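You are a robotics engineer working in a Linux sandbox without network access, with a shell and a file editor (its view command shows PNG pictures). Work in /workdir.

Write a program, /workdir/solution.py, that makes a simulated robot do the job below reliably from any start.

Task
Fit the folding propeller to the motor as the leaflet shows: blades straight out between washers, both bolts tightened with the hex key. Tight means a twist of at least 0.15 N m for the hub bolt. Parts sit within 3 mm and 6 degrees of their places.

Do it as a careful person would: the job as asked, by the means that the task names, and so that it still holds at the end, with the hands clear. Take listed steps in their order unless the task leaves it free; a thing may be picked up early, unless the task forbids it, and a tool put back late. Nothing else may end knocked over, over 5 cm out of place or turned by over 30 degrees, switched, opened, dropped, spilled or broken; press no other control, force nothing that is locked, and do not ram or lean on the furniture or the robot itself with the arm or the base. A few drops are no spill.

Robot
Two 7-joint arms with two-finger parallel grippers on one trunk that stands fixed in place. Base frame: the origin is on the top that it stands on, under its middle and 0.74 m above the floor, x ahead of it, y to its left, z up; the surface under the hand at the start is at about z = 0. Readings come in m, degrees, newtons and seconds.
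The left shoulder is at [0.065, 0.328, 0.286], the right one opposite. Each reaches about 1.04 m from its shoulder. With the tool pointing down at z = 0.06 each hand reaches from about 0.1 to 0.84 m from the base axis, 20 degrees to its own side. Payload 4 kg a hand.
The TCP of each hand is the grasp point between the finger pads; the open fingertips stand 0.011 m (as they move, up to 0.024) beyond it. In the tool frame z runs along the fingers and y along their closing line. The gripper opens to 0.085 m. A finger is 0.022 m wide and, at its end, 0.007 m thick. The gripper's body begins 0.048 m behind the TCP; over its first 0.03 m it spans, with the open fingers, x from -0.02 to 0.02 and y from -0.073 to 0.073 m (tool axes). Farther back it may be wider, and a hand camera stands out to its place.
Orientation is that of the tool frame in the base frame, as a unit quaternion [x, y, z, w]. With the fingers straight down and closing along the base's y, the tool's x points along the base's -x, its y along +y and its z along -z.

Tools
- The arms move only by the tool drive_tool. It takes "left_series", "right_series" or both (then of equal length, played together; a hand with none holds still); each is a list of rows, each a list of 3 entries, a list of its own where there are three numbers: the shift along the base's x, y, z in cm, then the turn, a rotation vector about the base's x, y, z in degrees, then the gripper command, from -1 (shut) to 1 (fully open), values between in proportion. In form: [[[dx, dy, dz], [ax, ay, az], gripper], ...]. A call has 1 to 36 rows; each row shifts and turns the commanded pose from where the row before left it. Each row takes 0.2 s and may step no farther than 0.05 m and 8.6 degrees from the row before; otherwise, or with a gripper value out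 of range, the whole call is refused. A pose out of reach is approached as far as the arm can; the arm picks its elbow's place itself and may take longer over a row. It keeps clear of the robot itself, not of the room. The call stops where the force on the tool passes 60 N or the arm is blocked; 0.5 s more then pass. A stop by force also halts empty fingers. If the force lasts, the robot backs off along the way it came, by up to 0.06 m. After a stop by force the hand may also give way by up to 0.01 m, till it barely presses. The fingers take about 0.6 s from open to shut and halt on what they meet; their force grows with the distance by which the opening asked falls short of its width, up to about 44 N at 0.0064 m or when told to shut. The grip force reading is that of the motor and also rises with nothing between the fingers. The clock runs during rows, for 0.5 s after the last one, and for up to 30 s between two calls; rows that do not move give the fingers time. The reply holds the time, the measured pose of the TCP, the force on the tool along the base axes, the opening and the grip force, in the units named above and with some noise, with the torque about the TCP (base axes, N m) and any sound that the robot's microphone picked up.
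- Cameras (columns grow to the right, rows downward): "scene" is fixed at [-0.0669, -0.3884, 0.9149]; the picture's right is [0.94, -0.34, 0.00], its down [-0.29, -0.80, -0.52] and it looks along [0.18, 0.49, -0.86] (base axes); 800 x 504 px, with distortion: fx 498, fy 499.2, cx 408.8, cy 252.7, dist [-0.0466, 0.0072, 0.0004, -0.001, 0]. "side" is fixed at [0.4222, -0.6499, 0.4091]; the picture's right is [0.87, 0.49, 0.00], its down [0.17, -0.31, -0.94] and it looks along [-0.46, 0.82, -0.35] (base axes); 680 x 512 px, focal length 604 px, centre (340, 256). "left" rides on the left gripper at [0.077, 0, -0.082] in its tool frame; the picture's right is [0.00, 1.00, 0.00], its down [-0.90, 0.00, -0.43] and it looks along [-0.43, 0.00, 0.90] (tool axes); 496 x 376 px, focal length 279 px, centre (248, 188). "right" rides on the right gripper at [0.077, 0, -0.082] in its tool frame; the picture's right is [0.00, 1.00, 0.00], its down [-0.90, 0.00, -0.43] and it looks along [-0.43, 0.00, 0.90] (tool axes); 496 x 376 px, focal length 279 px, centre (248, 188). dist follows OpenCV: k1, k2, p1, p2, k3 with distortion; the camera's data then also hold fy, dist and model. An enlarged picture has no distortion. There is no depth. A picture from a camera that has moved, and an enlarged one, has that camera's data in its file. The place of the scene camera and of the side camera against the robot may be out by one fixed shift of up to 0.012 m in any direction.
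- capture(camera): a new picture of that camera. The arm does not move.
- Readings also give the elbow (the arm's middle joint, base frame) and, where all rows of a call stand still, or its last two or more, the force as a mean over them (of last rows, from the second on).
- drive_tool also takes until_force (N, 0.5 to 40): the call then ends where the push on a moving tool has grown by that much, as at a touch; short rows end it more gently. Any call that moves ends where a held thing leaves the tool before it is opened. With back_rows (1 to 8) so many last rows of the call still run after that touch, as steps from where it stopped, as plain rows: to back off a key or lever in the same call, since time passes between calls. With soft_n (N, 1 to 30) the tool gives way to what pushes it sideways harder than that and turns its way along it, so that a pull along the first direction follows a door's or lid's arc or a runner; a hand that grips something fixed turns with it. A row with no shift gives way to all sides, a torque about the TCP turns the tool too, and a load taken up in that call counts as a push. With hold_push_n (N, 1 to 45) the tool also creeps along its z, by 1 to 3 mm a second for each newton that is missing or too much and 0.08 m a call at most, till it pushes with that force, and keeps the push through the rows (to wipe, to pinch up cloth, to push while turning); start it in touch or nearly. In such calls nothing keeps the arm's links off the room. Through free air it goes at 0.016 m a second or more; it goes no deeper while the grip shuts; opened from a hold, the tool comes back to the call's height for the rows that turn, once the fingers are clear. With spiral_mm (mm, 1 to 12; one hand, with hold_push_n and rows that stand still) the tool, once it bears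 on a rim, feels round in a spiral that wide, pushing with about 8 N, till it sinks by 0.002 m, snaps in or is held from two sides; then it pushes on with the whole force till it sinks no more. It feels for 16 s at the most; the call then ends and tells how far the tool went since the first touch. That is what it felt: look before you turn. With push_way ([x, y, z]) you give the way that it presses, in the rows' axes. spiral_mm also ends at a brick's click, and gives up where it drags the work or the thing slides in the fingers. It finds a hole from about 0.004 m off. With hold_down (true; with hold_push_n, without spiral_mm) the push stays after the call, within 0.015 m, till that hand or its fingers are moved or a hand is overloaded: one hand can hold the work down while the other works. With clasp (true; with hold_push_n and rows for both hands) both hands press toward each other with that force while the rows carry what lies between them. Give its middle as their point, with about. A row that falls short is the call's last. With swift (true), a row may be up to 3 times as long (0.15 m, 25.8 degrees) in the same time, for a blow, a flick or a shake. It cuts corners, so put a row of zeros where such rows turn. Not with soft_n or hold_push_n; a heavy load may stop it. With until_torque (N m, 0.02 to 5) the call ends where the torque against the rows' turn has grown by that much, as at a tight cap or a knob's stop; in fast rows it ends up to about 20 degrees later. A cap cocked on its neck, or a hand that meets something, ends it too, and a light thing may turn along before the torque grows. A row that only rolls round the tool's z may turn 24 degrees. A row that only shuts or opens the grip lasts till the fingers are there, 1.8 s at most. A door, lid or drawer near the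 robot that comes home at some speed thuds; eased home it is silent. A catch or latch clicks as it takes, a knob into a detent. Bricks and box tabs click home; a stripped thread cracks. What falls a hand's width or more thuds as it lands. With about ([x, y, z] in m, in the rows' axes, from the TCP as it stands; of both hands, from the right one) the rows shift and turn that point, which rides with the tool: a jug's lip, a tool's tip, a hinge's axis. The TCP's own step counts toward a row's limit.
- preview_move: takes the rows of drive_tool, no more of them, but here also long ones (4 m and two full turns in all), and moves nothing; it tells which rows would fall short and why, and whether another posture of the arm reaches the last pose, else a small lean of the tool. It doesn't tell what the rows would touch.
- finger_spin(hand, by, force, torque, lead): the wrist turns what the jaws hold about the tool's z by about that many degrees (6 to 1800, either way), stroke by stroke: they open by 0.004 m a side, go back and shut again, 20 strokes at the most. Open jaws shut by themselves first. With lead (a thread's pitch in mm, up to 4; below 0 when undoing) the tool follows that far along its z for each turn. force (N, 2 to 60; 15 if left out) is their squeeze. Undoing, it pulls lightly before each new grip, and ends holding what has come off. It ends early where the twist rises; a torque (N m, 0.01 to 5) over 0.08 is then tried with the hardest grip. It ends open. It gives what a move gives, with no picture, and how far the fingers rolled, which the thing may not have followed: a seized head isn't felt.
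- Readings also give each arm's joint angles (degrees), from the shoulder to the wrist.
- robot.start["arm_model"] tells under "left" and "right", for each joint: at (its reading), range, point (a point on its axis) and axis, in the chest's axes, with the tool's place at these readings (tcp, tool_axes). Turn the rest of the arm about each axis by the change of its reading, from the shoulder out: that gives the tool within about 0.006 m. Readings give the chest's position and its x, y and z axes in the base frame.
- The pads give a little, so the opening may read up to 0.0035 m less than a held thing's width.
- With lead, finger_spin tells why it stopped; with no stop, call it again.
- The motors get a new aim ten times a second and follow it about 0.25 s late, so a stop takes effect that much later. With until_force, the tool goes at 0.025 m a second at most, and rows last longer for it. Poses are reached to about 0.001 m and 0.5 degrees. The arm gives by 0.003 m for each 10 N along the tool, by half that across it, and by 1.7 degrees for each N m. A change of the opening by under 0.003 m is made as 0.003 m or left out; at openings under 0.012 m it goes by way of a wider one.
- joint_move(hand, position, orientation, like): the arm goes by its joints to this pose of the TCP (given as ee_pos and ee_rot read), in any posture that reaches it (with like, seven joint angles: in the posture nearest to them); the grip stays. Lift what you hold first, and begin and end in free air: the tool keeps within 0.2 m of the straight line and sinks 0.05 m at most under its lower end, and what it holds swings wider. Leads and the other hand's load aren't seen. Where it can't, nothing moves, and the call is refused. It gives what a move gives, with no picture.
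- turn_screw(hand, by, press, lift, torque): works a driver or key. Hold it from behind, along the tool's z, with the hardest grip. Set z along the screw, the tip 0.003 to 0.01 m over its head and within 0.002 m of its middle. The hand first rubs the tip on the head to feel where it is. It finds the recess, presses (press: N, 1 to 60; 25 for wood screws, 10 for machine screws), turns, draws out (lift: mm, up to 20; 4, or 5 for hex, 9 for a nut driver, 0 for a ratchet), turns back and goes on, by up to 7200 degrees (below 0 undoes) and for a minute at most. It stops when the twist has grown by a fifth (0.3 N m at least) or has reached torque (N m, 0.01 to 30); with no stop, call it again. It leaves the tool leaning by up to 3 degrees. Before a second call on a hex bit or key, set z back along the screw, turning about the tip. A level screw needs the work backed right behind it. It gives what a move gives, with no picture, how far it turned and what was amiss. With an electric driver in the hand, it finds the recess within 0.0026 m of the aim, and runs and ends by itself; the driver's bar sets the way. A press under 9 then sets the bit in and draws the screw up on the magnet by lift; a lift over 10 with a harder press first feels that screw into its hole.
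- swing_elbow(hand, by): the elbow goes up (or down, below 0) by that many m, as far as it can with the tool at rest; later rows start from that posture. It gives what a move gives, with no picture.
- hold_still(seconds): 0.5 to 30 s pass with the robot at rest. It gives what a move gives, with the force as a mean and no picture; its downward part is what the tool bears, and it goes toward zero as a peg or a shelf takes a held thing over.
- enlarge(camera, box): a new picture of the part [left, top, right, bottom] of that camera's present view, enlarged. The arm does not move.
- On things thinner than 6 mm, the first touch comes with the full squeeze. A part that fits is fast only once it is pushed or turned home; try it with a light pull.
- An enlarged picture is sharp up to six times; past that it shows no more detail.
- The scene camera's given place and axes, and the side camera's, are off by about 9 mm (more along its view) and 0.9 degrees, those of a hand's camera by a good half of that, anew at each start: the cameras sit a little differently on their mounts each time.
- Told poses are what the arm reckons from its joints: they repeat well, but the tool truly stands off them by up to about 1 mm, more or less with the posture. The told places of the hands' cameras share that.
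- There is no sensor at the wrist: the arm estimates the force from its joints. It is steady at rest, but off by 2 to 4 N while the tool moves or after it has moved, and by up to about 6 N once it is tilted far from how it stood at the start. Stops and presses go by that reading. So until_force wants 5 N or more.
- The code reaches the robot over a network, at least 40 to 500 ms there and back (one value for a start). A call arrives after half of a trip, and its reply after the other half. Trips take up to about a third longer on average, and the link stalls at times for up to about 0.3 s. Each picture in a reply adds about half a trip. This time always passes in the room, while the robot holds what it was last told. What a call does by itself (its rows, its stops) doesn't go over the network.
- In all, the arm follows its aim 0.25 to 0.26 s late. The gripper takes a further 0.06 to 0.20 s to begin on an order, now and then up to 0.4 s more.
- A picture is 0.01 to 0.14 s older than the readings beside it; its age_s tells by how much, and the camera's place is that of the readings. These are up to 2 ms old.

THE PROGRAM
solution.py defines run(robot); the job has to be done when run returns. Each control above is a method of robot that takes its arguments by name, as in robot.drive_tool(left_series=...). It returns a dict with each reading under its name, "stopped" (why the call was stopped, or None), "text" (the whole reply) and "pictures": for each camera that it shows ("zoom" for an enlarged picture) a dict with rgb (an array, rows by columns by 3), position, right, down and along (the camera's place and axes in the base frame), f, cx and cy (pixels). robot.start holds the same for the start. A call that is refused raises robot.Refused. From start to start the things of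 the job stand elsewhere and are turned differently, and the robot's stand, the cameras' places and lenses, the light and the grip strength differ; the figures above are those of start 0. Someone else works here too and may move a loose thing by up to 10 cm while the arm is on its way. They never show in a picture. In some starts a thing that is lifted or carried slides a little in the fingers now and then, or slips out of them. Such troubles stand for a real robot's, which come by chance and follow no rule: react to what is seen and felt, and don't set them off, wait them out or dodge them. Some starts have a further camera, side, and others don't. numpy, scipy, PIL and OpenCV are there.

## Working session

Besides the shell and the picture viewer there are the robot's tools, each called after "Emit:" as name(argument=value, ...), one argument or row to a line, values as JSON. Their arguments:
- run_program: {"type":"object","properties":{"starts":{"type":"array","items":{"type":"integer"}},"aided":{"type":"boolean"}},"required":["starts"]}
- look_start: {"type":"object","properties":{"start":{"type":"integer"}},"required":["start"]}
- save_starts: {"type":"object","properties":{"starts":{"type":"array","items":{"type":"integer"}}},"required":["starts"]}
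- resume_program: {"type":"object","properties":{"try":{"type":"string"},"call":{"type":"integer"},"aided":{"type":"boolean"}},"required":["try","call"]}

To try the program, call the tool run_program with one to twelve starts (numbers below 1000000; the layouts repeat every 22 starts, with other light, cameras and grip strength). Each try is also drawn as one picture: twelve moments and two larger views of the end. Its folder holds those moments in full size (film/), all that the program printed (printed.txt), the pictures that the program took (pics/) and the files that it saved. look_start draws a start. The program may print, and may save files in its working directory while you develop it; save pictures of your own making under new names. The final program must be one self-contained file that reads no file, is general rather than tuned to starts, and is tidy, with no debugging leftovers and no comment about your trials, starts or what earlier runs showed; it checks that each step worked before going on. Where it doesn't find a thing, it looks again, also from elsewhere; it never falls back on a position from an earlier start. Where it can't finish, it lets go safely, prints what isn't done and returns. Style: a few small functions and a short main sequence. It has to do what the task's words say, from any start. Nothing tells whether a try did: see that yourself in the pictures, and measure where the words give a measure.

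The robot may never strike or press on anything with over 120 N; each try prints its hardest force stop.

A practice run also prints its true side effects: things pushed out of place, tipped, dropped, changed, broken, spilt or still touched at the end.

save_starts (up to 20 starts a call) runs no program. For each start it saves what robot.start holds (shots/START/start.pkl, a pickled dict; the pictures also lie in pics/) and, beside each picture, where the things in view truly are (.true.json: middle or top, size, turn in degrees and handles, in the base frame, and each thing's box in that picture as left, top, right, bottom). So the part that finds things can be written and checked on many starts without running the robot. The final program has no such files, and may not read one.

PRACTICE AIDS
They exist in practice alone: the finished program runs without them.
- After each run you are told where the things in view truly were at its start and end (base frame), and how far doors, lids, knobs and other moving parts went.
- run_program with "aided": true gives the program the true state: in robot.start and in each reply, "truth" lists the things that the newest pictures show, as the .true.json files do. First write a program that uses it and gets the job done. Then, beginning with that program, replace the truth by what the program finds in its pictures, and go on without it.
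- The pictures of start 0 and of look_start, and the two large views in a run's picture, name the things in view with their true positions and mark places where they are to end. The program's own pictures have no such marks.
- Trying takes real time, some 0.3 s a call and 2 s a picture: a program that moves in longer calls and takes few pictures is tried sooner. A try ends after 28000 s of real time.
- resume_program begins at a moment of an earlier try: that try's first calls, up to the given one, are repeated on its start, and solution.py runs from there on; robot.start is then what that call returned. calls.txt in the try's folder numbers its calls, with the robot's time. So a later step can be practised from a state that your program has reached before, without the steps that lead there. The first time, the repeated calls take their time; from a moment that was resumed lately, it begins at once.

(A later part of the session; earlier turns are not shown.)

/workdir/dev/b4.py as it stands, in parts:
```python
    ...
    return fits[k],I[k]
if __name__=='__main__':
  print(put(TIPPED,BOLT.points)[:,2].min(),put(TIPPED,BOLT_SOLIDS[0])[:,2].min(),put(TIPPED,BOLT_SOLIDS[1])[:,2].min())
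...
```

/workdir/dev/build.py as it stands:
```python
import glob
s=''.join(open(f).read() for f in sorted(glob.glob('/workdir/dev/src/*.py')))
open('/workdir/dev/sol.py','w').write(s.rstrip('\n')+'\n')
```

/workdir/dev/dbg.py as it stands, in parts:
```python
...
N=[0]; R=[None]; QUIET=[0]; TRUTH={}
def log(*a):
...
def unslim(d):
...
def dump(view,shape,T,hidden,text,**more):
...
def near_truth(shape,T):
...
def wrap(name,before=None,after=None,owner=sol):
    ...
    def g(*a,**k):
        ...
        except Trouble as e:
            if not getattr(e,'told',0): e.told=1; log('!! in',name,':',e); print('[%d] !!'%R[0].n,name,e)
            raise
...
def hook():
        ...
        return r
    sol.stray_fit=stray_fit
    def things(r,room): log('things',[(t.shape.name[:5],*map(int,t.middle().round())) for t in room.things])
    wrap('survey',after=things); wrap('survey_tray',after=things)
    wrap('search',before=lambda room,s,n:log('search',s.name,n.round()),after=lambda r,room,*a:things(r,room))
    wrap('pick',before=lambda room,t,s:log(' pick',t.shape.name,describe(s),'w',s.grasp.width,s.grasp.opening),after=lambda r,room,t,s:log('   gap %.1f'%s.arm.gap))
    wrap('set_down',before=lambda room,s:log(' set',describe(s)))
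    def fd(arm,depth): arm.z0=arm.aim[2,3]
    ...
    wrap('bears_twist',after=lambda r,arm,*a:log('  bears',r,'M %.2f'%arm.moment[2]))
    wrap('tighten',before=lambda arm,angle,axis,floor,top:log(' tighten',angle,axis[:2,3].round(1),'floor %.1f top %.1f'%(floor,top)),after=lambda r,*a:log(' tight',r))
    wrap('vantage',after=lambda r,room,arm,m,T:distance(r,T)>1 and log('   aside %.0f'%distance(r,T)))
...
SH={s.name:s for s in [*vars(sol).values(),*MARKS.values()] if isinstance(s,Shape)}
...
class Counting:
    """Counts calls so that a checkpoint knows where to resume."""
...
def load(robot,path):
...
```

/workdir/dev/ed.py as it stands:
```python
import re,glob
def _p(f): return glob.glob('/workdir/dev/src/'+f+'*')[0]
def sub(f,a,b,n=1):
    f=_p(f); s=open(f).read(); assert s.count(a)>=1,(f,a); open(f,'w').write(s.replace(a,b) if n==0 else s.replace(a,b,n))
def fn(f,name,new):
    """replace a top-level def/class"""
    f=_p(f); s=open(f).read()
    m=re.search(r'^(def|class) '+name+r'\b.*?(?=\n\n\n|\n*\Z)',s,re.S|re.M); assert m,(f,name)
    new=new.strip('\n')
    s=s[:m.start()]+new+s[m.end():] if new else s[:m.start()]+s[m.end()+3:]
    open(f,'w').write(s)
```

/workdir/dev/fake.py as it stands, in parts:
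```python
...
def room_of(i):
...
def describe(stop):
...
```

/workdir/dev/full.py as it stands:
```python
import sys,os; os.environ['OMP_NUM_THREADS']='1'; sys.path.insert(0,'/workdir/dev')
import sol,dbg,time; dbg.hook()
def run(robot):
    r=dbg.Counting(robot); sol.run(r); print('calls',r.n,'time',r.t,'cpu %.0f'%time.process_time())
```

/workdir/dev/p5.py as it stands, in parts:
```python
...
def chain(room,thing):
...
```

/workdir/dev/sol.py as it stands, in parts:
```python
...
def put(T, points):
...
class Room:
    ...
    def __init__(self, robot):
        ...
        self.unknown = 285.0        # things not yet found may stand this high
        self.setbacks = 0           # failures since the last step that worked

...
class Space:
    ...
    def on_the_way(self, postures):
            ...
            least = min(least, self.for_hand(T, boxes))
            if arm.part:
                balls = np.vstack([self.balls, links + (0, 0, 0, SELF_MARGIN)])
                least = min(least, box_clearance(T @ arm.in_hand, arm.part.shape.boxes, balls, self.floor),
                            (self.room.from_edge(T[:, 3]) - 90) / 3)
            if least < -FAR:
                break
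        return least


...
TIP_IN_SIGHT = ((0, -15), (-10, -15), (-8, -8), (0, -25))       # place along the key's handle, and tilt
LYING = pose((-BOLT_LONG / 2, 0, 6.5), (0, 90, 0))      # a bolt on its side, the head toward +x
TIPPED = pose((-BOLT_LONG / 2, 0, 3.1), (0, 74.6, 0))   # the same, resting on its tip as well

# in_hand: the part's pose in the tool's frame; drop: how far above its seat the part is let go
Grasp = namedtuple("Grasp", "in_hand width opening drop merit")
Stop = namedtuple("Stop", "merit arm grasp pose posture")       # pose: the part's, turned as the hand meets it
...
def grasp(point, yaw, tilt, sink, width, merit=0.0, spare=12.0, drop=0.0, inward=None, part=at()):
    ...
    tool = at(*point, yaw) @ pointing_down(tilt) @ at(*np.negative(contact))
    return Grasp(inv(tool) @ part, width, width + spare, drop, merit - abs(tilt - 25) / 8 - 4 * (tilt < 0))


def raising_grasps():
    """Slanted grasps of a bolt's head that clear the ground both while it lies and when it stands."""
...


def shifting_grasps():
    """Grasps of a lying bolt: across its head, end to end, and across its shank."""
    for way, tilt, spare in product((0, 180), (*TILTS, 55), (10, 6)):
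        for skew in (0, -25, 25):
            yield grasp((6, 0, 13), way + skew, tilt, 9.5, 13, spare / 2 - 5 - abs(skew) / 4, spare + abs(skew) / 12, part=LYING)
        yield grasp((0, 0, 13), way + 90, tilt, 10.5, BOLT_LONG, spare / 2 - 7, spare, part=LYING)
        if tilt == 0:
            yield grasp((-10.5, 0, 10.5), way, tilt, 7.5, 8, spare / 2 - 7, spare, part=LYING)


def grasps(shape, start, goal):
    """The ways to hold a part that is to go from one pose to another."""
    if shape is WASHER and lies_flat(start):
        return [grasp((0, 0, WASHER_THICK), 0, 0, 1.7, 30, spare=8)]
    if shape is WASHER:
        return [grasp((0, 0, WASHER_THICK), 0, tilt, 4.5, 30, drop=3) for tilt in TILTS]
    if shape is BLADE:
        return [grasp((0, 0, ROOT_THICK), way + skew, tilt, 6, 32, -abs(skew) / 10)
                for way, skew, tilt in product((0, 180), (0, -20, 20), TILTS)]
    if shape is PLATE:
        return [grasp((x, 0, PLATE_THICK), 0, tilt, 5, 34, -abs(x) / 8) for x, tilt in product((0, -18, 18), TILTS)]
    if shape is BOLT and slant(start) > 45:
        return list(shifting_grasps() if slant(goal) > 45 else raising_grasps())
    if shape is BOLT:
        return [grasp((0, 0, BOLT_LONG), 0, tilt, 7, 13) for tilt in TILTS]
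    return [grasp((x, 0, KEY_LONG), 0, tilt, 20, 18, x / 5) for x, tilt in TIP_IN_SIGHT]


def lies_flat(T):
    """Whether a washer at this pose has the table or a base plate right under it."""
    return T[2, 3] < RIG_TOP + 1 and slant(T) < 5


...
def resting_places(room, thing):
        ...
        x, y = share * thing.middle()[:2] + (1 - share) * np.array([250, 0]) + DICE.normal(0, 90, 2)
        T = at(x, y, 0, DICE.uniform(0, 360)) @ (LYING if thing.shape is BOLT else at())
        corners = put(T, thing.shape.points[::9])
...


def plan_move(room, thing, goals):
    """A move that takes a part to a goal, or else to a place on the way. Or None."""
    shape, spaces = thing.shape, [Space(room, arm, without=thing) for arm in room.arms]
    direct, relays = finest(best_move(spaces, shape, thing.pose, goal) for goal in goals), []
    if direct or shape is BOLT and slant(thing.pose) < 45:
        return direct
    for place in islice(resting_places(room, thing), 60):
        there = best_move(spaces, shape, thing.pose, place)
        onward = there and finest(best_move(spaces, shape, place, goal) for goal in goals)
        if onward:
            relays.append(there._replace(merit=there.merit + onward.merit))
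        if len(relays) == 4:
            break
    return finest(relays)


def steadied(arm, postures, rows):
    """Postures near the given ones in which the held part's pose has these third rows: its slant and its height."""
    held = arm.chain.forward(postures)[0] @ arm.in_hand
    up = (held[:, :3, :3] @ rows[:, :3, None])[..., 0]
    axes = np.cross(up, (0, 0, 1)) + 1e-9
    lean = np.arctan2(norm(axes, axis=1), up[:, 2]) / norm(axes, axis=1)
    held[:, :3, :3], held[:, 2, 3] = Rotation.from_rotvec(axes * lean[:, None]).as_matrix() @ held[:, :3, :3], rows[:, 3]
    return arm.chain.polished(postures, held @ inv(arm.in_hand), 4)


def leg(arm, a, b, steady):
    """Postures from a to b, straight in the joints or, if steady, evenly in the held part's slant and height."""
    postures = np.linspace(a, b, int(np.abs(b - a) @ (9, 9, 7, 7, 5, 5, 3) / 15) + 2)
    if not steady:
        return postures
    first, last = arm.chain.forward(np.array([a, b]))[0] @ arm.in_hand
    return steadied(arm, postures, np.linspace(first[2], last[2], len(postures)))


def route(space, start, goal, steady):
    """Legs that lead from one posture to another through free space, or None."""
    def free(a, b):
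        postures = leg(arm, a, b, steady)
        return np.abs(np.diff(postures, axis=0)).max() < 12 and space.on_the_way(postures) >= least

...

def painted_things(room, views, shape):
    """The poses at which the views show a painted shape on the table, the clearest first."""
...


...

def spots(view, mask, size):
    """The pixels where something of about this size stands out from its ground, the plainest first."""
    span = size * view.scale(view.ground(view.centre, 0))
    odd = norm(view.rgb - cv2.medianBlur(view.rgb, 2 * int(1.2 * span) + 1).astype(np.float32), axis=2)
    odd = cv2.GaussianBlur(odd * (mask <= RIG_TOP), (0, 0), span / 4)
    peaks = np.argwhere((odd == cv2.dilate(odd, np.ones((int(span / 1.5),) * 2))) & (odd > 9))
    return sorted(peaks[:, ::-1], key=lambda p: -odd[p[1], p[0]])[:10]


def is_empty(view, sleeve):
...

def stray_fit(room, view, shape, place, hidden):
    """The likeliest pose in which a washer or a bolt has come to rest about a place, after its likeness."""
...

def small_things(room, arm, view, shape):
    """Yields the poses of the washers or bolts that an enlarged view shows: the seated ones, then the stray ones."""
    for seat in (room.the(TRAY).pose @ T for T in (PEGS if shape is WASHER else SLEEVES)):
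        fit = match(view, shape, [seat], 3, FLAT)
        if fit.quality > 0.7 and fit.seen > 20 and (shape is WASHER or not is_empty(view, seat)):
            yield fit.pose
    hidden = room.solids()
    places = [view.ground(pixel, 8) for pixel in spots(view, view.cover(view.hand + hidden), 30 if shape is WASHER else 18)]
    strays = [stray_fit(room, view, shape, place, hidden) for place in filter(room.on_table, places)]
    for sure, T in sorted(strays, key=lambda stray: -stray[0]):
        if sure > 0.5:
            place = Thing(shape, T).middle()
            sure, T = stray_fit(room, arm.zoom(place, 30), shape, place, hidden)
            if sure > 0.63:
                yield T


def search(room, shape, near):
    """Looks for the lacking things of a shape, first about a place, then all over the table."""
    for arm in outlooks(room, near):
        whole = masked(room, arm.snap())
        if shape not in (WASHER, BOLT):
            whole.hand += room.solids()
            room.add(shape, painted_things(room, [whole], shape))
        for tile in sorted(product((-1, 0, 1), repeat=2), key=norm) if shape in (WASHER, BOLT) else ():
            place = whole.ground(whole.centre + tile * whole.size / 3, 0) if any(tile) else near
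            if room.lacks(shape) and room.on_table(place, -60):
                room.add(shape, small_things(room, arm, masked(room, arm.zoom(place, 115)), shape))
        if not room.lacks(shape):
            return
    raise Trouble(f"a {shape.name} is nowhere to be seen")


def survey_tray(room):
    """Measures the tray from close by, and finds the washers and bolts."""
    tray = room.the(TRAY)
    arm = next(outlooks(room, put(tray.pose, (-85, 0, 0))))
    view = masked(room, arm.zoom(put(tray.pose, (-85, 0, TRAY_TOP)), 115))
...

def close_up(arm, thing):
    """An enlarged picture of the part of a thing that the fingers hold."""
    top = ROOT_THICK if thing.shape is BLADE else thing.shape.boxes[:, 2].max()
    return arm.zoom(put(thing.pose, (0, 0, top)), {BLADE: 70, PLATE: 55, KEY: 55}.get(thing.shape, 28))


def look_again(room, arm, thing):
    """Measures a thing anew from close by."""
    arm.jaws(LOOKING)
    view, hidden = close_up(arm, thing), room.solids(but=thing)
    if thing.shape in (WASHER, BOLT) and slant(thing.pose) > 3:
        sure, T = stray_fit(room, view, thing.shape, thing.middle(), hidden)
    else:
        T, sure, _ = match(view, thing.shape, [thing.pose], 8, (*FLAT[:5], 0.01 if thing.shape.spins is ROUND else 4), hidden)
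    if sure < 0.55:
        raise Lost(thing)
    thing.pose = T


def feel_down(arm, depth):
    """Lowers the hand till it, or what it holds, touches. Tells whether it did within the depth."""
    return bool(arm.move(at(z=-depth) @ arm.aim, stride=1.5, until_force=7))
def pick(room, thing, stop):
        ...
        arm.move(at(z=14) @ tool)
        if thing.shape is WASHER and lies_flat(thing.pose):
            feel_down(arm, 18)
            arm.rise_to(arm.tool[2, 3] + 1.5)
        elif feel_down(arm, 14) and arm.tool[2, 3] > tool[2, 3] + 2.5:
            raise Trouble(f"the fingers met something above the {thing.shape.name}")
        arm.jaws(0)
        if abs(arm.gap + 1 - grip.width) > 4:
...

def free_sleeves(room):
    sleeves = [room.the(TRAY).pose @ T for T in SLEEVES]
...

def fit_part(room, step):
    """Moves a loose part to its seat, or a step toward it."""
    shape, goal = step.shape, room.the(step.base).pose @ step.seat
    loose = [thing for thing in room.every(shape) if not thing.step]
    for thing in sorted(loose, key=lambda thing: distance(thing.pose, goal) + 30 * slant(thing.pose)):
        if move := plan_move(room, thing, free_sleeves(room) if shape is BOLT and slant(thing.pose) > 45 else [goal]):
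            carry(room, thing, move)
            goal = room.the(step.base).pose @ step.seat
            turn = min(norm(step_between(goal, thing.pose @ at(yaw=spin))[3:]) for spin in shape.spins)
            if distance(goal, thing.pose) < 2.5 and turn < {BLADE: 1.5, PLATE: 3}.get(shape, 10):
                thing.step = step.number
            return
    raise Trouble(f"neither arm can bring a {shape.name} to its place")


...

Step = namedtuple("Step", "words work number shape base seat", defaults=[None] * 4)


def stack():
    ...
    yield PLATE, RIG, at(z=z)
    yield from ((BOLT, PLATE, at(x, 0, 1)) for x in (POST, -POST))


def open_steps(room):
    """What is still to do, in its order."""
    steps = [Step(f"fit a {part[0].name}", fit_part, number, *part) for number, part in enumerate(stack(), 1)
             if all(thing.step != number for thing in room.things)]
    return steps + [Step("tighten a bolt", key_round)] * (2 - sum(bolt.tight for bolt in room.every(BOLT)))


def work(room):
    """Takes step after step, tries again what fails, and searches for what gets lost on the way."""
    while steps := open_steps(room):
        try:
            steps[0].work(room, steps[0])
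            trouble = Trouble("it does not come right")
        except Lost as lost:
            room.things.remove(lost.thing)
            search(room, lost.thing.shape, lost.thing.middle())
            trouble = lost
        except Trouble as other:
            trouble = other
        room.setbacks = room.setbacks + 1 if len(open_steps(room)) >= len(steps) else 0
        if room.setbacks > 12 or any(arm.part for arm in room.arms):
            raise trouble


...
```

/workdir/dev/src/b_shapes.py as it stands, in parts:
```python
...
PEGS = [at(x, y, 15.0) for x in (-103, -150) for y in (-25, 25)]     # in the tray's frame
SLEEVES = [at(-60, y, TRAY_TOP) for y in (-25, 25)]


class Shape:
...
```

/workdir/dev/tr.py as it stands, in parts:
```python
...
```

```bash
cd /workdir/dev; python3 - <<'E'
from ed import *
fn('g_','blobs','''
def doubt_in(shape, T):
    """The doubt in the pose of a thing at rest. Where it is level, its height and slant are known."""
    level = min(slant(T), abs(slant(T) - slant(LYING.get(shape, at())))) < 1
    turn = 4 if shape.spins is not ROUND else 10 if slant(T) > 30 and shape is BOLT else 0.01
    return (*FLAT[:5], turn) if level else (6, 6, 2, 4, 4, turn)


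def laid_out(view, shape, poses, mark, pixel, solids, steps):
    """The poses on the bare table, each shifted so that the pixel shows the thing's mark.

    They rest on the solids there, but not on those that stand higher over them than a step.
    """
    level, found = view.sample(view.cover(solids, 0), pixel[None, None].round()).item(), {}
    for T, step in product(poses, steps):
        S = at(z=level) @ T
        for _ in range(2):
            ceiling = put(S, shape.points)[:, 2].min() + step
            S = at(*(view.ground(pixel, put(S, mark)[2]) - put(T, mark))[:2]) @ T
            S = rested(put(S, shape.points), [solid for solid in solids if solid[:, 2].max() < ceiling]) @ S
        found[S.round(2).tobytes()] = S
    return list(found.values())


def blobs(room, view, shape):
    """The middles of the patches of a shape's first colour that are as large as a fingernail and not accounted for."""
    colour, marks = shape.paint[0]
    known = view.cover([solid for thing in room.every(shape) for solid in thing.solids()])
    _, _, stats, middles = cv2.connectedComponentsWithStats((view.colours[colour] * (known == 0)).astype(np.uint8))
    for pixel, area in zip(middles[1:], stats[1:, 4]):
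        place = view.ground(pixel, marks[0, 2])
        if 150 < area / view.scale(place) ** 2 < 4000 and room.on_table(place):
            yield pixel
''')
fn('g_','painted_things','''
def painted_things(room, views, shape, solids=()):
    """The poses at which the views show a painted shape, on the table or on the solids, the clearest first."""
    turns, mark, fits = [at(z=TRAY_TOP * (shape is KEY), yaw=yaw) for yaw in range(0, 360, 3)], shape.paint[0][1].mean(0), []
    for view, pixel in [(view, pixel) for view in views for pixel in blobs(room, view, shape)]:
        poses = laid_out(view, shape, turns, mark, pixel, solids, (14, 70) if solids else (0,))
        if agreement(views, shape, np.array(poses)).max() > 0.65:
            score, T = best_painted(views, shape, poses, 3)
            fit = max((match(view, shape, [T], 5, doubt_in(shape, T)) for view in views),
                      key=lambda fit: fit.quality * min(fit.seen, 100))
            if score > 0.75 and fit.quality > 0.6:
                fits.append((score + fit.quality, fit.pose))
    return [T for _, T in sorted(fits, key=lambda fit: -fit[0])]
''')
fn('g_','spots','''
def spots(view, mask, size):
    """The pixels where something of about this size is whiter than its ground, the plainest first."""
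    span, white = size * view.scale(view.ground(view.centre, 0)), view.rgb.min(2)
    odd = cv2.subtract(white, cv2.medianBlur(white, 2 * int(1.2 * span) + 1)).astype(np.float32)
    odd = cv2.GaussianBlur(odd * (mask == 0), (0, 0), span / 3)
    peaks = np.argwhere((odd == cv2.dilate(odd, np.ones((int(span / 1.5),) * 2))) & (odd > 2))
    return sorted(peaks[:, ::-1].astype(float), key=lambda p: -odd[int(p[1]), int(p[0])])[:8]
''')
fn('g_','stray_fit','''
def stray_fit(view, shape, pixel, solids):
    """The likeliest pose in which a washer or a bolt has come to rest about a pixel, after its likeness."""
    if shape is BOLT:
        poses = [at(yaw=yaw) @ BOLT_LYING for yaw in range(0, 360, 10)]
    else:
        poses = [at()] + [at(yaw=yaw) @ pose((0, 0, 5.6), (0, 22, 0)) for yaw in ROUND[::3]]
    poses = laid_out(view, shape, poses, shape.points.mean(0), pixel, solids, (2, 14))
    mask = view.cover(view.hand + [solid for solid in solids if solid[:, 2].max() > poses[0][2, 3] + 7])
    trials = sorted((slide(view, shape, T, mask, 7) for T in poses), key=lambda trial: -trial[0])
    fits = [refine(view, shape, T, mask, doubt_in(shape, T)) for _, T in trials[:8]]
    return max(((likeness(view, shape, fit, mask) + 0.06 * (slant(fit.pose) < 1), fit.pose) for fit in fits), key=lambda f: f[0])
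''')
fn('g_','small_things','''
def small_things(room, arm, view, shape):
    """Yields the poses of the washers or bolts that an enlarged view shows: the seated ones, then the stray ones."""
    seats = [room.the(TRAY).pose @ T for T in (PEGS if shape is WASHER else SLEEVES)]
    seats += [plate.pose @ T for plate in room.every(PLATE) for T in HOLES if plate.step and shape is BOLT]
    for seat in seats:
        fit = match(view, shape, [seat], 3, FLAT)
        if fit.quality > 0.75 and fit.seen > 20 and (shape is WASHER or not is_empty(view, seat)):
            yield fit.pose
    known = [solid for other in (WASHER, BOLT, LEAFLET) for thing in room.every(other) for solid in thing.solids()]
    pixels = spots(view, view.cover(view.hand + known), 30 if shape is WASHER else 18)
    strays = [stray_fit(view, shape, pixel, room.solids()) for pixel in pixels if room.on_table(view.ground(pixel, 5))]
    for sure, T in sorted(strays, key=lambda stray: -stray[0]):
        if sure > 0.5:
            place = Thing(shape, T).middle()
            close = arm.zoom(place, 40)
            sure, T = stray_fit(close, shape, close.project(place), room.solids())
            if sure > 0.6:
                yield T
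''')
fn('g_','search','''
def search(room, shape, near):
    """Looks for the lacking things of a shape, first about a place, then all over the table."""
    for arm in outlooks(room, near):
        whole = masked(room, arm.snap())
        if shape in (WASHER, BOLT):
            for tile in sorted(product((-1, 0, 1), repeat=2), key=norm):
                place = whole.ground(whole.centre + tile * whole.size / 3, 0) if any(tile) else near
                if room.lacks(shape) and room.on_table(place, -60):
                    room.add(shape, small_things(room, arm, masked(room, arm.zoom(place, 115)), shape))
        elif shape is KEY:
            room.add(KEY, painted_things(room, [whole], KEY))
            room.add(KEY, [T @ KEY_LYING for T in painted_things(room, [whole], FALLEN_KEY, room.solids())])
        else:
            room.add(shape, painted_things(room, [whole], shape, room.solids()))
        if not room.lacks(shape):
            return
    raise Trouble(f"a {shape.name} is nowhere to be seen")
''')
sub('b_','''SLEEVES = [at(-60, y, TRAY_TOP) for y in (-25, 25)]
''','''SLEEVES = [at(-60, y, TRAY_TOP) for y in (-25, 25)]
HOLES = [at(x, 0, 1) for x in (POST, -POST)]                         # in the clamp plate's frame
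''')
sub('j_',"    yield from ((BOLT, PLATE, at(x, 0, 1)) for x in (POST, -POST))","    yield from ((BOLT, PLATE, hole) for hole in HOLES)")

# --- planning
sub('f_','''LYING = pose((-BOLT_LONG / 2, 0, 6.5), (0, 90, 0))      # a bolt on its side, the head toward +x
TIPPED = pose((-BOLT_LONG / 2, 0, 3.1), (0, 74.6, 0))   # the same, resting on its tip as well
''','')
sub('f_','''# in_hand: the part's pose in the tool's frame; drop: how far above its seat the part is let go
Grasp = namedtuple("Grasp", "in_hand width opening drop merit")''','''# in_hand: the part's pose in the tool's frame; drop: how far above its seat the part is let go;
# scrapes: the fingertips close along the ground, since the part is too thin to be caught above it
Grasp = namedtuple("Grasp", "in_hand width opening drop merit scrapes", defaults=[False])''')
sub('f_','''    return Grasp(inv(tool) @ part, width, width + spare, drop, merit - abs(tilt - 25) / 8 - 4 * (tilt < 0))''',
'''    merit -= abs(tilt - 25) / 8 + 4 * (tilt < 0) + max(10 - spare, 0) / 2
    return Grasp(inv(tool) @ part, width, width + spare, drop, merit)''')
fn('f_','raising_grasps','''
def raising_grasps(height, yaw, width):
    """Slanted grasps of a bolt or the key, at a height on it, that clear the ground both while it lies and when it stands."""
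    for tilt, spare in product((45, 50, 55, 60, -30, -35, -40, -45), (10, 6)):
        inward, merit = 22 - 5 / np.cos(np.radians(tilt)), -abs(abs(tilt - 10) - 45) / 3
        yield grasp((0, 0, height), yaw, tilt, inward * abs(np.sin(np.radians(tilt))), width, merit, spare, 1.5, inward)
''')
fn('f_','shifting_grasps','''
def shifting_grasps():
    """Grasps of a lying bolt: across its head, end to end, and across its shank."""
    for way, tilt, spare in product((0, 180), (*TILTS, 55), (10, 6)):
        for skew in (0, -25, 25):
            yield grasp((6, 0, 13), way + skew, tilt, 9.5, 13, -abs(skew) / 4, spare + abs(skew) / 12, part=BOLT_LYING)
        yield grasp((0, 0, 13), way + 90, tilt, 10.5, BOLT_LONG, -2, spare, part=BOLT_LYING)
        if tilt == 0:
            yield grasp((-10.5, 0, 10.5), way, tilt, 7.5, 8, -2, spare, part=BOLT_LYING)
''')
fn('f_','grasps','''
def grasps(shape, start, goal):
    """The ways to hold a part that is to go from one pose to another."""
    if shape is WASHER:
        flat = [grasp((0, 0, WASHER_THICK), 0, tilt, 1.9, 30, -2, 8, 3) for tilt in (0, 25, 35, 45, -30)]
        return [grasp((0, 0, WASHER_THICK), 0, tilt, 4.5, 30, drop=3) for tilt in TILTS] + [g._replace(scrapes=True) for g in flat]
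    if shape is BLADE:
        return [grasp((0, 0, ROOT_THICK), way + skew, tilt, 6, 32, -abs(skew) / 10, spare)
                for way, skew, tilt, spare in product((0, 180), (0, -20, 20), TILTS, (12, 6))]
    if shape is PLATE:
        return [grasp((x, 0, PLATE_THICK), 0, tilt, 5, 34, -abs(x) / 8, spare)
                for x, tilt, spare in product((0, -18, 18), TILTS, (12, 6))]
    if slant(start) < 30 and shape is BOLT:
        return [grasp((0, 0, BOLT_LONG), 0, tilt, 7, 13) for tilt in TILTS]
    if slant(start) < 30:
        return [grasp((x, 0, KEY_LONG), 0, tilt, 20, 18, x / 5) for x, tilt in TIP_IN_SIGHT]
    if slant(goal) < 30:
        return list(raising_grasps(SHANK + 1.5, 0, 13) if shape is BOLT else raising_grasps(66, 90, 6.5))
    if shape is BOLT:
        return list(shifting_grasps())
    return [grasp((-5, 0, 10), way, tilt, 8, 6.5, part=KEY_LYING) for way, tilt in product((0, 180), TILTS)]
''')
fn('f_','lies_flat','')
sub('f_',"@ (LYING if thing.shape is BOLT else at())","@ LYING.get(thing.shape, at())")
fn('f_','plan_move','''
def plan_move(room, thing, goals):
    """A move that takes a part to the first of the goals that it can, or else to a place on the way. Or None."""
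    def to_goal(start):
        return next(filter(None, (best_move(spaces, thing.shape, start, goal) for goal in goals)), None)

    spaces, relays = [Space(room, arm, without=thing) for arm in room.arms], []
    if (direct := to_goal(thing.pose)) or thing.shape in LYING and not thing.is_fallen():
        return direct
    for place in islice(resting_places(room, thing), 60):
        there = best_move(spaces, thing.shape, thing.pose, place)
        if onward := there and to_goal(place):
            relays.append(there._replace(merit=there.merit + onward.merit))
        if len(relays) == 4:
            break
    return finest(relays)


def open_shifts(room, thing):
    """The shifts by which a part can be dragged without meeting anything, those that end in the open first."""
    points = put(thing.pose, thing.shape.points)
    balls = np.vstack([MAST, *(arm.chain.column() for arm in room.arms), *(t.balls(0) for t in room.things if t is not thing)])
    heights_over = balls[:, 2] - points[:, 2].min()
    low, high = balls[(heights_over > 1) & (heights_over - balls[:, 3] < np.ptp(points[:, 2]) + 5)], balls[heights_over > 15]

    def gap(shift, some):
        return (cdist(points[::5, :2] + shift[:2], some[:, :2]) - some[:, 3]).min(initial=150)

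    shifts = [shift for shift in np.vstack([circle(length, 0, corners=16) for length in (25, 60)])
              if room.on_table(thing.middle() + shift, 50)
              and min(gap(share * shift, low) for share in np.linspace(0.1, 1, 10)) > min(gap(0 * shift, low), 4) - 1]
    return sorted(shifts, key=lambda shift: DICE.normal(0, 3 * room.setbacks) - gap(shift, high))


def plan_drag(room, thing):
    """An arm, its posture, the pose in which its shut fingertips press on a part, and the shift that frees the part."""
    top = thing.middle() * (1, 1, 0) + (0, 0, put(thing.pose, thing.shape.points)[:, 2].max())
    spaces = [Space(room, arm, without=thing) for arm in room.arms]
    for shift in open_shifts(room, thing):
        options = []
        for space, yaw, tilt in product(spaces, ROUND[::2], (0, 15, 30, 45)):
            tool = inv(grasp(top, yaw, tilt, 0, 0).in_hand)
            path = [at(*shift[:2] * share, z) @ tool for share, z in ((0, RISE), (0, 0), (0.5, 0), (1, 0), (1, RISE))]
            options += [(merit, space.arm, posture, tool, shift) for merit, posture in postures_for(space, path, 0)]
        if options:
            return finest(options)[1:]
    raise Trouble(f"neither arm can get at a {thing.shape.name}")
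''')

# --- handling
fn('h_','close_up','''
def close_up(arm, thing):
    """An enlarged picture of a thing, or of a blade's root."""
    points = thing.shape.points
    return arm.zoom(put(thing.pose, points[points[:, 0] < 70]), 20 if thing.shape is BOLT else 13)
''')
fn('h_','look_again','''
def look_again(room, arm, thing):
    """Measures a thing anew from close by."""
    arm.jaws(LOOKING)
    shape, view, others = thing.shape, close_up(arm, thing), room.solids(but=thing)
    if shape in (WASHER, BOLT) and slant(thing.pose) > 3:
        (sure, T), least = stray_fit(view, shape, view.project(thing.middle()), others), 0.4
    else:
        hidden = [solid for solid in others if solid[:, 2].max() > thing.middle()[2]]
        T, sure, _ = match(view, shape, [thing.pose], 8, doubt_in(shape, thing.pose), hidden)
        least = 0.75 if shape is BOLT else 0.6
    if sure < least:
        raise Lost(thing)
    thing.pose = T
''')
sub('h_','''        if thing.shape is WASHER and lies_flat(thing.pose):
            feel_down(arm, 18)
            arm.rise_to(arm.tool[2, 3] + 1.5)
        elif feel_down(arm, 14) and arm.tool[2, 3] > tool[2, 3] + 2.5:
            raise Trouble(f"the fingers met something above the {thing.shape.name}")
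''','''        if feel_down(arm, 17 if grip.scrapes else 14) and arm.tool[2, 3] > tool[2, 3] + 2.5:
            raise Trouble(f"the fingers met something above the {thing.shape.name}")
        if grip.scrapes:
            arm.move(at(z=-1.5) @ arm.tool)
''')
fn('h_','free_sleeves','''
def drag(room, thing):
    """Presses the shut fingertips on a part that can't be grasped where it is, and draws it into the open."""
    arm, posture, tool, shift = plan_drag(room, thing)
    arm.jaws(0)
    travel(room, arm, posture)
    try:
        arm.move(at(z=10) @ tool)
        feel_down(arm, 22)
        arm.move(at(z=-1.5) @ arm.tool)
        arm.move(at(*shift) @ arm.aim, stride=5, until_force=20)
    finally:
        arm.rise_to(tool[2, 3] + RISE)
    thing.pose = at(*shift) @ thing.pose
    raise Lost(thing)


def upright_places(room, thing, goal):
    """Where a fallen bolt or key can be stood up, to be taken anew from above."""
    if thing.shape is KEY:
        return [goal @ at(yaw=yaw) for yaw in range(0, 180, 30)]
    sleeves = [room.the(TRAY).pose @ T for T in SLEEVES]
    return [T for T in sleeves if all(distance(T, bolt.pose) > 5 for bolt in room.every(BOLT))]


def check_seat(room, thing, step):
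    """Marks a part as fitted if it was last seen in the step's seat."""
    goal = room.the(step.base).pose @ step.seat
    turn = min(norm(step_between(goal, thing.pose @ at(yaw=spin))[3:]) for spin in thing.shape.spins)
    if distance(goal, thing.pose) < (4 if thing.shape is KEY else 2.5) and turn < {BLADE: 1.5, PLATE: 3}.get(thing.shape, 10):
        thing.step = step.number
''')
fn('h_','fit_part','''
def fit_part(room, step):
    """Moves a loose part to its seat, or a step toward it."""
    goal = room.the(step.base).pose @ step.seat
    loose = sorted((thing for thing in room.every(step.shape) if not thing.step),
                   key=lambda thing: distance(thing.pose, goal) + 30 * slant(thing.pose))
    for thing in loose:
        if move := plan_move(room, thing, upright_places(room, thing, goal) if thing.is_fallen() else [goal]):
            carry(room, thing, move)
            return check_seat(room, thing, step)
    if step.shape in LYING and not loose[-1].is_fallen():
        raise Trouble(f"neither arm can bring a {step.shape.name} to its place")
    return drag(room, loose[-1])
''')
E
sed -n '/^def key_round/,$p' src/i_key.py | head -3
```

```text
def key_round(room, step):
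    """Takes the key, tightens those of the loose bolts that it can, and puts it back."""
    key, loose = room.the(KEY), [bolt for bolt in room.every(BOLT) if not bolt.tight]
```

```bash
cd /workdir/dev; python3 - <<'E'
from ed import *
sub('i_','''        if arm.part:
            set_down(room, home)
''','''        if arm.part:
            set_down(room, home)
            check_seat(room, key, step)


''')
sub('e_','''        self.setbacks = 0 ''','''        self.key_seat = None        # how the key stood in the tray at first
        self.setbacks = 0 ''')
sub('j_','''Step = namedtuple("Step", "words work number shape base seat", defaults=[None] * 4)
''','''Step = namedtuple("Step", "words work number shape base seat")
KEY_STEP = 10       # follows the nine parts
''')
fn('j_','open_steps','''
def open_steps(room):
    """What is still to do, in its order."""
    key = (KEY_STEP, KEY, TRAY, room.key_seat)
    steps = [Step(f"fit a {part[0].name}", fit_part, number, *part) for number, part in enumerate(stack(), 1)]
    steps = [step for step in [*steps, Step("put the key in its tube", fit_part, *key)]
             if all(thing.step != step.number for thing in room.things)]
    return steps + [Step("tighten a bolt", key_round, *key)] * (2 - sum(bolt.tight for bolt in room.every(BOLT)))
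''')
fn('j_','work','''
def work(room):
    """Takes step after step, tries again what fails, and searches for what gets lost on the way."""
    fewest = np.inf
    while steps := open_steps(room):
        room.setbacks, fewest = room.setbacks + 1 if len(steps) >= fewest else 0, min(fewest, len(steps))
        if room.setbacks > 15 or any(arm.part for arm in room.arms):
            raise Trouble(f"it does not work to {steps[0].words}")
        try:
            steps[0].work(room, steps[0])
        except Lost as lost:
            room.things.remove(lost.thing)
            search(room, lost.thing.shape, lost.thing.middle())
        except Trouble as trouble:
            print(f"Trying again: {trouble}.")
''')
sub('j_','''    survey_tray(room)
''','''    survey_tray(room)
    key = room.the(KEY)
    key.step, room.key_seat = KEY_STEP, at(z=TRAY_TOP, yaw=heading((inv(room.the(TRAY).pose) @ key.pose)[:, 0]))
''')
s=open('dbg.py').read()
a=s.index("    def stray_fit("); b=s.index("    sol.stray_fit=stray_fit")
s=s[:a]+'''    def stray_fit(view,shape,pixel,solids):
        QUIET[0]+=1; r=_sf(view,shape,pixel,solids); QUIET[0]-=1
        if r[0]>.5 or view.focal>900:
            dump(view,shape,r[1],[],'like %.2f'%r[0],pixel=pixel,solids=solids,fit=r,truth=R[0].truth if R[0] else []); log('   #%d'%N[0],'stray',shape.name,'%.2f'%r[0],'f%.0f'%view.focal,r[1][:3,3].round(),'slant %.0f head %.0f'%(slant(r[1]),heading(r[1][:,2])),near_truth(shape,r[1]))
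        return r
'''+s[b:]
s=s.replace("    wrap('set_down',","    wrap('plan_drag',after=lambda r,room,t:log(' drag',t.shape.name,r[0].side,t.middle().round(),r[3].round(),'tilt %.0f'%(180-slant(r[2]))))\n    wrap('set_down',")
open('dbg.py','w').write(s)
E
python3 build.py; cat > v1.py <<'E'
# re-fit saved stray views with the new finder
import sol,dbg,glob,pickle,re,sys,time
from sol import *
from dbg import unslim,SH
rows=[]
for run in sys.argv[1:]:
  tr=open(f'../runs/{run}/trace.txt').read()
  for m in re.finditer(r'#(\d+) stray (\w+) ([\d.]+) f(\d+) .*?TRUE-seen \[([^\]]*)\] yaw (\S+)',tr):
    d=pickle.load(open(glob.glob(f'../runs/{run}/dbg/%03d_*.pkl'%int(m[1]))[0],'rb'))
    if 'place' not in d: continue
    v=unslim(d['view']); sh=SH[d['shape']]; old=d['fit'][1]; c=lambda T:put(T,(sh.points.max(0)+sh.points.min(0))/2)
    e=np.array(m[5].split(),float); true=c(old)+e; t=time.process_time()
    s,T=stray_fit(v,sh,v.project(put(old,sh.points.mean(0))+DICE.normal(0,1.5,3)),d['hidden'])
    rows.append((norm(e)<6,int(m[4])>900,float(m[3]),s,norm(e),norm(true-c(T)),m[1],time.process_time()-t))
for real in (True,False):
  for z in (False,True):
    r=[x for x in rows if x[0]==real and x[1]==z]
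    if r:
      print('real' if real else 'false','zoom' if z else 'wide',len(r),'old',np.percentile([x[2] for x in r],(0,10,50,90,100)),'new',np.percentile([x[3] for x in r],(0,10,50,90,100)))
      if real: print('   err old',np.percentile([x[4] for x in r],(50,90,100)),'new',np.percentile([x[5] for x in r],(50,90,100)),[x[6] for x in r if x[5]>2.2 or x[3]<.55])
print('cpu',np.mean([x[7] for x in rows]))
E
OMP_NUM_THREADS=1 python3 v1.py 044_start1 044_start0 044_start9
```

```text
real wide 17 old [0.73 0.75 0.85 1.19 1.19] new [0.74 0.76 0.85 1.19 1.19]
   err old [0.79 1.15 1.97] new [0.78 1.17 1.39] []
real zoom 27 old [0.45 0.5  0.81 1.16 1.18] new [0.62 0.75 0.83 1.17 1.18]
   err old [0.98 1.86 2.28] new [0.78 1.49 2.25] ['19']
false wide 33 old [0.5  0.5  0.53 0.61 1.19] new [0.4  0.47 0.53 0.61 1.19]
false zoom 21 old [0.24 0.31 0.39 0.47 0.51] new [0.24 0.34 0.42 0.51 0.82]
cpu 0.33474238939795903
```

```bash
cd /workdir/dev; cat > l4.py <<'E'
from fake import *
import sol,sys,time
def assembled(i,upto):
    room=room_of(i); room.key_seat=at(z=5,yaw=-90)
    for n,(shape,base,seat) in enumerate(list(stack())[:upto],1):
        t=[t for t in room.every(shape) if not t.step][0]; t.pose=room.the(base).pose@seat; t.step=n
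    return room
if __name__=='__main__':
  room=assembled(7,6); p=room.the(PLATE); t=time.process_time()
  m=plan_move(room,p,[room.the(RIG).pose@at(z=67)]); print('l7',m and (describe(m.first),m.first.grasp.opening,m.second.pose[:3,3].round()),time.process_time()-t)
  r=plan_drag(room,p); print(r[0].side,r[3],180-slant(r[2]),time.process_time()-t)
  p.pose=at(*r[3])@p.pose; m=plan_move(room,p,[room.the(RIG).pose@at(z=67)]); print('after',m and (describe(m.first),m.first.grasp.opening,m.second.pose[:3,3].round()))
  room=assembled(3,5); w=[t for t in room.every(WASHER) if not t.step][0]; w.pose=at(200,-330,9)
  m=plan_move(room,w,[room.the(RIG).pose@at(-27,0,64.5)]); print('l3',m and (describe(m.first),m.first.grasp.scrapes,m.second.pose[:3,3].round()))
  for g in list(raising_grasps(66,90,6.5))[::2]:
    pts=put(g.in_hand,KEY.points[KEY.points[:,2]>100]); T=KEY_LYING@inv(g.in_hand)
    print('tilt %.0f'%(180-slant(inv(g.in_hand))),'handle clear %.1f %.1f'%tuple(box_distance(pts,hand_boxes(x)).min() for x in (6.5,16)),'floor %.1f'%box_clearance(T,hand_boxes(6.5),np.zeros((0,4)),0),'merit %.1f'%g.merit)
  print(put(KEY_LYING,KEY.points).min(0),put(KEY_LYING,KEY.points).mean(0),put(KEY_LYING,KEY_SOLIDS[1]).min(0))
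E
OMP_NUM_THREADS=1 python3 l4.py
```

```text
l7 ('l m-3.9 t25 yaw73', 40, array([ 145., -250.,   67.])) 0.09193063199999996
left [-42.43  42.43   0.  ] 0.0 4.040902497
after ('l m-0.9 t25 yaw73', 46, array([ 145., -250.,   67.]))
l3 ('l m-2.1 t25 yaw0', False, array([ 155., -277.,   68.]))
tilt 45 handle clear 13.8 13.8 floor 1.7 merit -5.8
tilt 50 handle clear 16.6 16.6 floor 1.8 merit -4.8
tilt 55 handle clear 18.3 19.2 floor 1.8 merit -3.8
tilt 60 handle clear 18.9 19.9 floor 1.9 merit -6.0
tilt 30 handle clear 4.6 4.6 floor -195.8 merit -12.5
tilt 35 handle clear 7.7 7.7 floor -220.7 merit -11.5
tilt 40 handle clear 10.8 10.8 floor -244.1 merit -13.8
tilt 45 handle clear 13.8 13.8 floor -266.0 merit -16.1
[-85.16 -40.    -0.28] [10.31  0.    8.02] [-85.16  -3.46   0.01]
```

```bash
cd /workdir/dev; python3 - <<'E'
from ed import *
sub('h_','''        if feel_down(arm, 17 if grip.scrapes else 14) and arm.tool[2, 3] > tool[2, 3] + 2.5:
            raise Trouble(f"the fingers met something above the {thing.shape.name}")
        if grip.scrapes:
            arm.move(at(z=-1.5) @ arm.tool)
''','''        touched = feel_down(arm, 14 + grip.delve)
        if touched and arm.tool[2, 3] > tool[2, 3] + 2.5:
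            raise Trouble(f"the fingers met something above the {thing.shape.name}")
        if touched and thing.shape is WASHER:
            arm.move(at(z=-1.5) @ arm.tool)         # or the fingertips would ride up over it
''')
sub('f_','''# scrapes: the fingertips close along the ground, since the part is too thin to be caught above it
Grasp = namedtuple("Grasp", "in_hand width opening drop merit scrapes", defaults=[False])''','''# delve: how much further the fingertips feel for the ground, where the part is too thin to be caught above it
Grasp = namedtuple("Grasp", "in_hand width opening drop merit delve", defaults=[0])''')
sub('f_','''        flat = [grasp((0, 0, WASHER_THICK), 0, tilt, 1.9, 30, -2, 8, 3) for tilt in (0, 25, 35, 45, -30)]
        return [grasp((0, 0, WASHER_THICK), 0, tilt, 4.5, 30, drop=3) for tilt in TILTS] + [g._replace(scrapes=True) for g in flat]
''','''        return ([grasp((0, 0, WASHER_THICK), 0, tilt, 4.5, 30, drop=3) for tilt in TILTS] +
                [grasp((0, 0, WASHER_THICK), 0, tilt, 1.9, 30, -1, 8, 3)._replace(delve=3) for tilt in (0, 25, 35, 45, -30)])
''')
E
python3 build.py; cat > stress.py <<'E'
"""Drops each part once on purpose, to practise the recovery."""
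import sol,dbg,time,zlib
from sol import *
def install(robot,rate=1.0,shapes=None,seed=None):
    rng=np.random.default_rng(int(time.time()) if seed is None else seed); done=set(); cur=[None]; plan=[None]
    for name in ('fit_part','key_round'):
        def make(f):
            def g(room,step):
                cur[0]=step.number; return f(room,step)
            return g
        setattr(sol,name,make(getattr(sol,name)))
    def drop(arm,v):
        thing=arm.part; arm.part=None; p=arm.held[:3,3].round()
        step=np.r_[v*0.2,0,0,0]; g=arm.grip; arm.grip=float(2*(arm.gap+9)/OPEN-1)
        arm.drive([step,step]); arm.drive([-step,-step]); thing.pose=arm.held
        dbg.log('DROP',thing.shape.name,p,v.round()); raise Lost(thing)
    _travel=sol.travel; _swing=Arm.swing; _way=sol.waypoints
    def travel(room,arm,goal):
        plan[0]=None
        if arm.part and cur[0] not in done and (not shapes or arm.part.shape.name in shapes) and np.abs(goal-arm.joints).max()>15:
            done.add(cur[0])
            if rng.random()<rate: plan[0]=[min(1,rng.uniform(0,1.2)),arm.tool.copy(),arm.chain.forward(goal[None])[0][0],room]
        _travel(room,arm,goal)
        if plan[0] and arm.part:
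            plan[0]=None; arm.move(at(*rng.normal(0,8,2),-rng.uniform(0,30))@arm.aim); drop(arm,np.zeros(3))
    def swing(arm,posture):
        if plan[0] and arm.part:
            u,A,B,room=plan[0]; ps=np.linspace(arm.joints,posture,20); Ts=arm.chain.forward(ps)[0]
            for i,T in enumerate(Ts):
                if i and u<1 and distance(T,A)/(distance(T,A)+distance(T,B))>u:
                    plan[0]=None; _swing(arm,ps[i]); v=(T-Ts[i-1])[:3,3]*(1,1,0); drop(arm,v/norm(v)*rng.uniform(0,100))
        return _swing(arm,posture)
    sol.travel=travel; Arm.swing=swing
E
cat > fullstress.py <<'E'
import sys,os; os.environ['OMP_NUM_THREADS']='1'; sys.path.insert(0,'/workdir/dev')
import sol,dbg,time,stress; dbg.hook()
def run(robot):
    r=dbg.Counting(robot); stress.install(r); sol.run(r); print('calls',r.n,'time',r.t,'cpu %.0f'%time.process_time())
E
python3 - <<'E'
s=open('/workdir/dev/dbg.py').read()
s=s.replace("log('!! in',name,':',e); print('[%d] !!'%R[0].n,name,e)","log('!! in',name,':',e)")
s=s.replace("    wrap('search',before=lambda room,s,n:log('search',s.name,n.round()),after=lambda r,room,*a:things(r,room))","    wrap('search',before=lambda room,s,n:log('search',s.name,n.round()),after=lambda r,room,*a:log('found',room.things[-1].middle().round(),'slant %.0f'%slant(room.things[-1].pose),near_truth(room.things[-1].shape,room.things[-1].pose)))")
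open('/workdir/dev/dbg.py','w').write(s)
E
cp full.py ../solution.py
```

```text
(no output)
```

Emit:
run_program(
  starts=[0,7],
  aided=true,
)

```text
start 0: the program ran to its end; ended at 1535 s after 716 calls; force stops 0; side effects: none; picture: runs/049_start0/film.png
truly, at the start (base frame, m): propeller blade middle [0.197, 0.548, 0.007], turned 4.0 degrees; nylon washer middle [0.055, -0.075, 0.016], turned -90.0 degrees; nylon washer middle [0.102, -0.075, 0.016], turned -90.0 degrees; propeller blade middle [0.192, 0.681, 0.007], turned 6.0 degrees; nylon washer middle [0.055, -0.125, 0.016], turned -90.0 degrees; nylon washer middle [0.102, -0.125, 0.016], turned -90.0 degrees; clamp plate middle [0.099, -0.218, 0.004], turned -146.0 degrees; hub bolt middle [0.145, -0.075, 0.015], turned -90.0 degrees; hub bolt middle [0.171, -0.114, 0.012], turned -83.0 degrees; t-handle hex key middle [0.205, -0.1, 0.066], turned -90.0 degrees; leaflet middle [0.467, 0.18, 0.133], turned -84.0 degrees; tape measure middle [0.52, -0.27, 0.033], turned -107.0 degrees
truly, at the end (base frame, m): propeller blade middle [0.155, 0.386, 0.061], turned 90.0 degrees; nylon washer middle [0.155, 0.223, 0.053], turned -105.0 degrees; nylon washer middle [0.155, 0.277, 0.053], turned -58.0 degrees; propeller blade middle [0.154, 0.114, 0.061], turned -90.0 degrees; nylon washer middle [0.156, 0.223, 0.065], turned 101.0 degrees; nylon washer middle [0.155, 0.277, 0.065], turned 116.0 degrees; clamp plate middle [0.155, 0.25, 0.07], turned 90.0 degrees; hub bolt middle [0.155, 0.223, 0.072], turned 10.0 degrees; hub bolt middle [0.155, 0.277, 0.072], turned -46.0 degrees
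calls 716 time 1534.5 cpu 91

start 7: the program ran to its end; ended at 1429 s after 722 calls; force stops 0; side effects: none; picture: runs/049_start7/film.png
truly, at the start (base frame, m): propeller blade middle [0.176, -0.504, 0.007], turned -148.0 degrees; nylon washer middle [0.245, 0.075, 0.016], turned 90.0 degrees; nylon washer middle [0.198, 0.075, 0.016], turned 90.0 degrees; propeller blade middle [0.097, -0.687, 0.007], turned -177.0 degrees; nylon washer middle [0.245, 0.125, 0.016], turned 90.0 degrees; nylon washer middle [0.198, 0.125, 0.016], turned 90.0 degrees; clamp plate middle [0.063, -0.21, 0.004], turned -107.0 degrees; hub bolt middle [0.155, 0.075, 0.015], turned 90.0 degrees; hub bolt middle [0.139, 0.126, 0.012], turned 37.0 degrees
truly, at the end (base frame, m): propeller blade middle [0.144, -0.386, 0.061], turned -90.0 degrees; nylon washer middle [0.145, -0.224, 0.053], turned -53.0 degrees; nylon washer middle [0.145, -0.277, 0.053], turned -66.0 degrees; propeller blade middle [0.146, -0.114, 0.061], turned 90.0 degrees; nylon washer middle [0.145, -0.223, 0.066], turned -119.0 degrees; nylon washer middle [0.145, -0.278, 0.066], turned 134.0 degrees; clamp plate middle [0.145, -0.25, 0.071], turned -90.0 degrees; hub bolt middle [0.145, -0.223, 0.077], turned -176.0 degrees; hub bolt middle [0.145, -0.277, 0.078], turned 114.0 degrees
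Trying again: the bolt has moved.
Trying again: the bolt has moved.
Trying again: the bolt has moved.
Stopped: it does not work to fit a bolt. Not done: fit a bolt, tighten a bolt, tighten a bolt.
calls 722 time 1428.8 cpu 77
```

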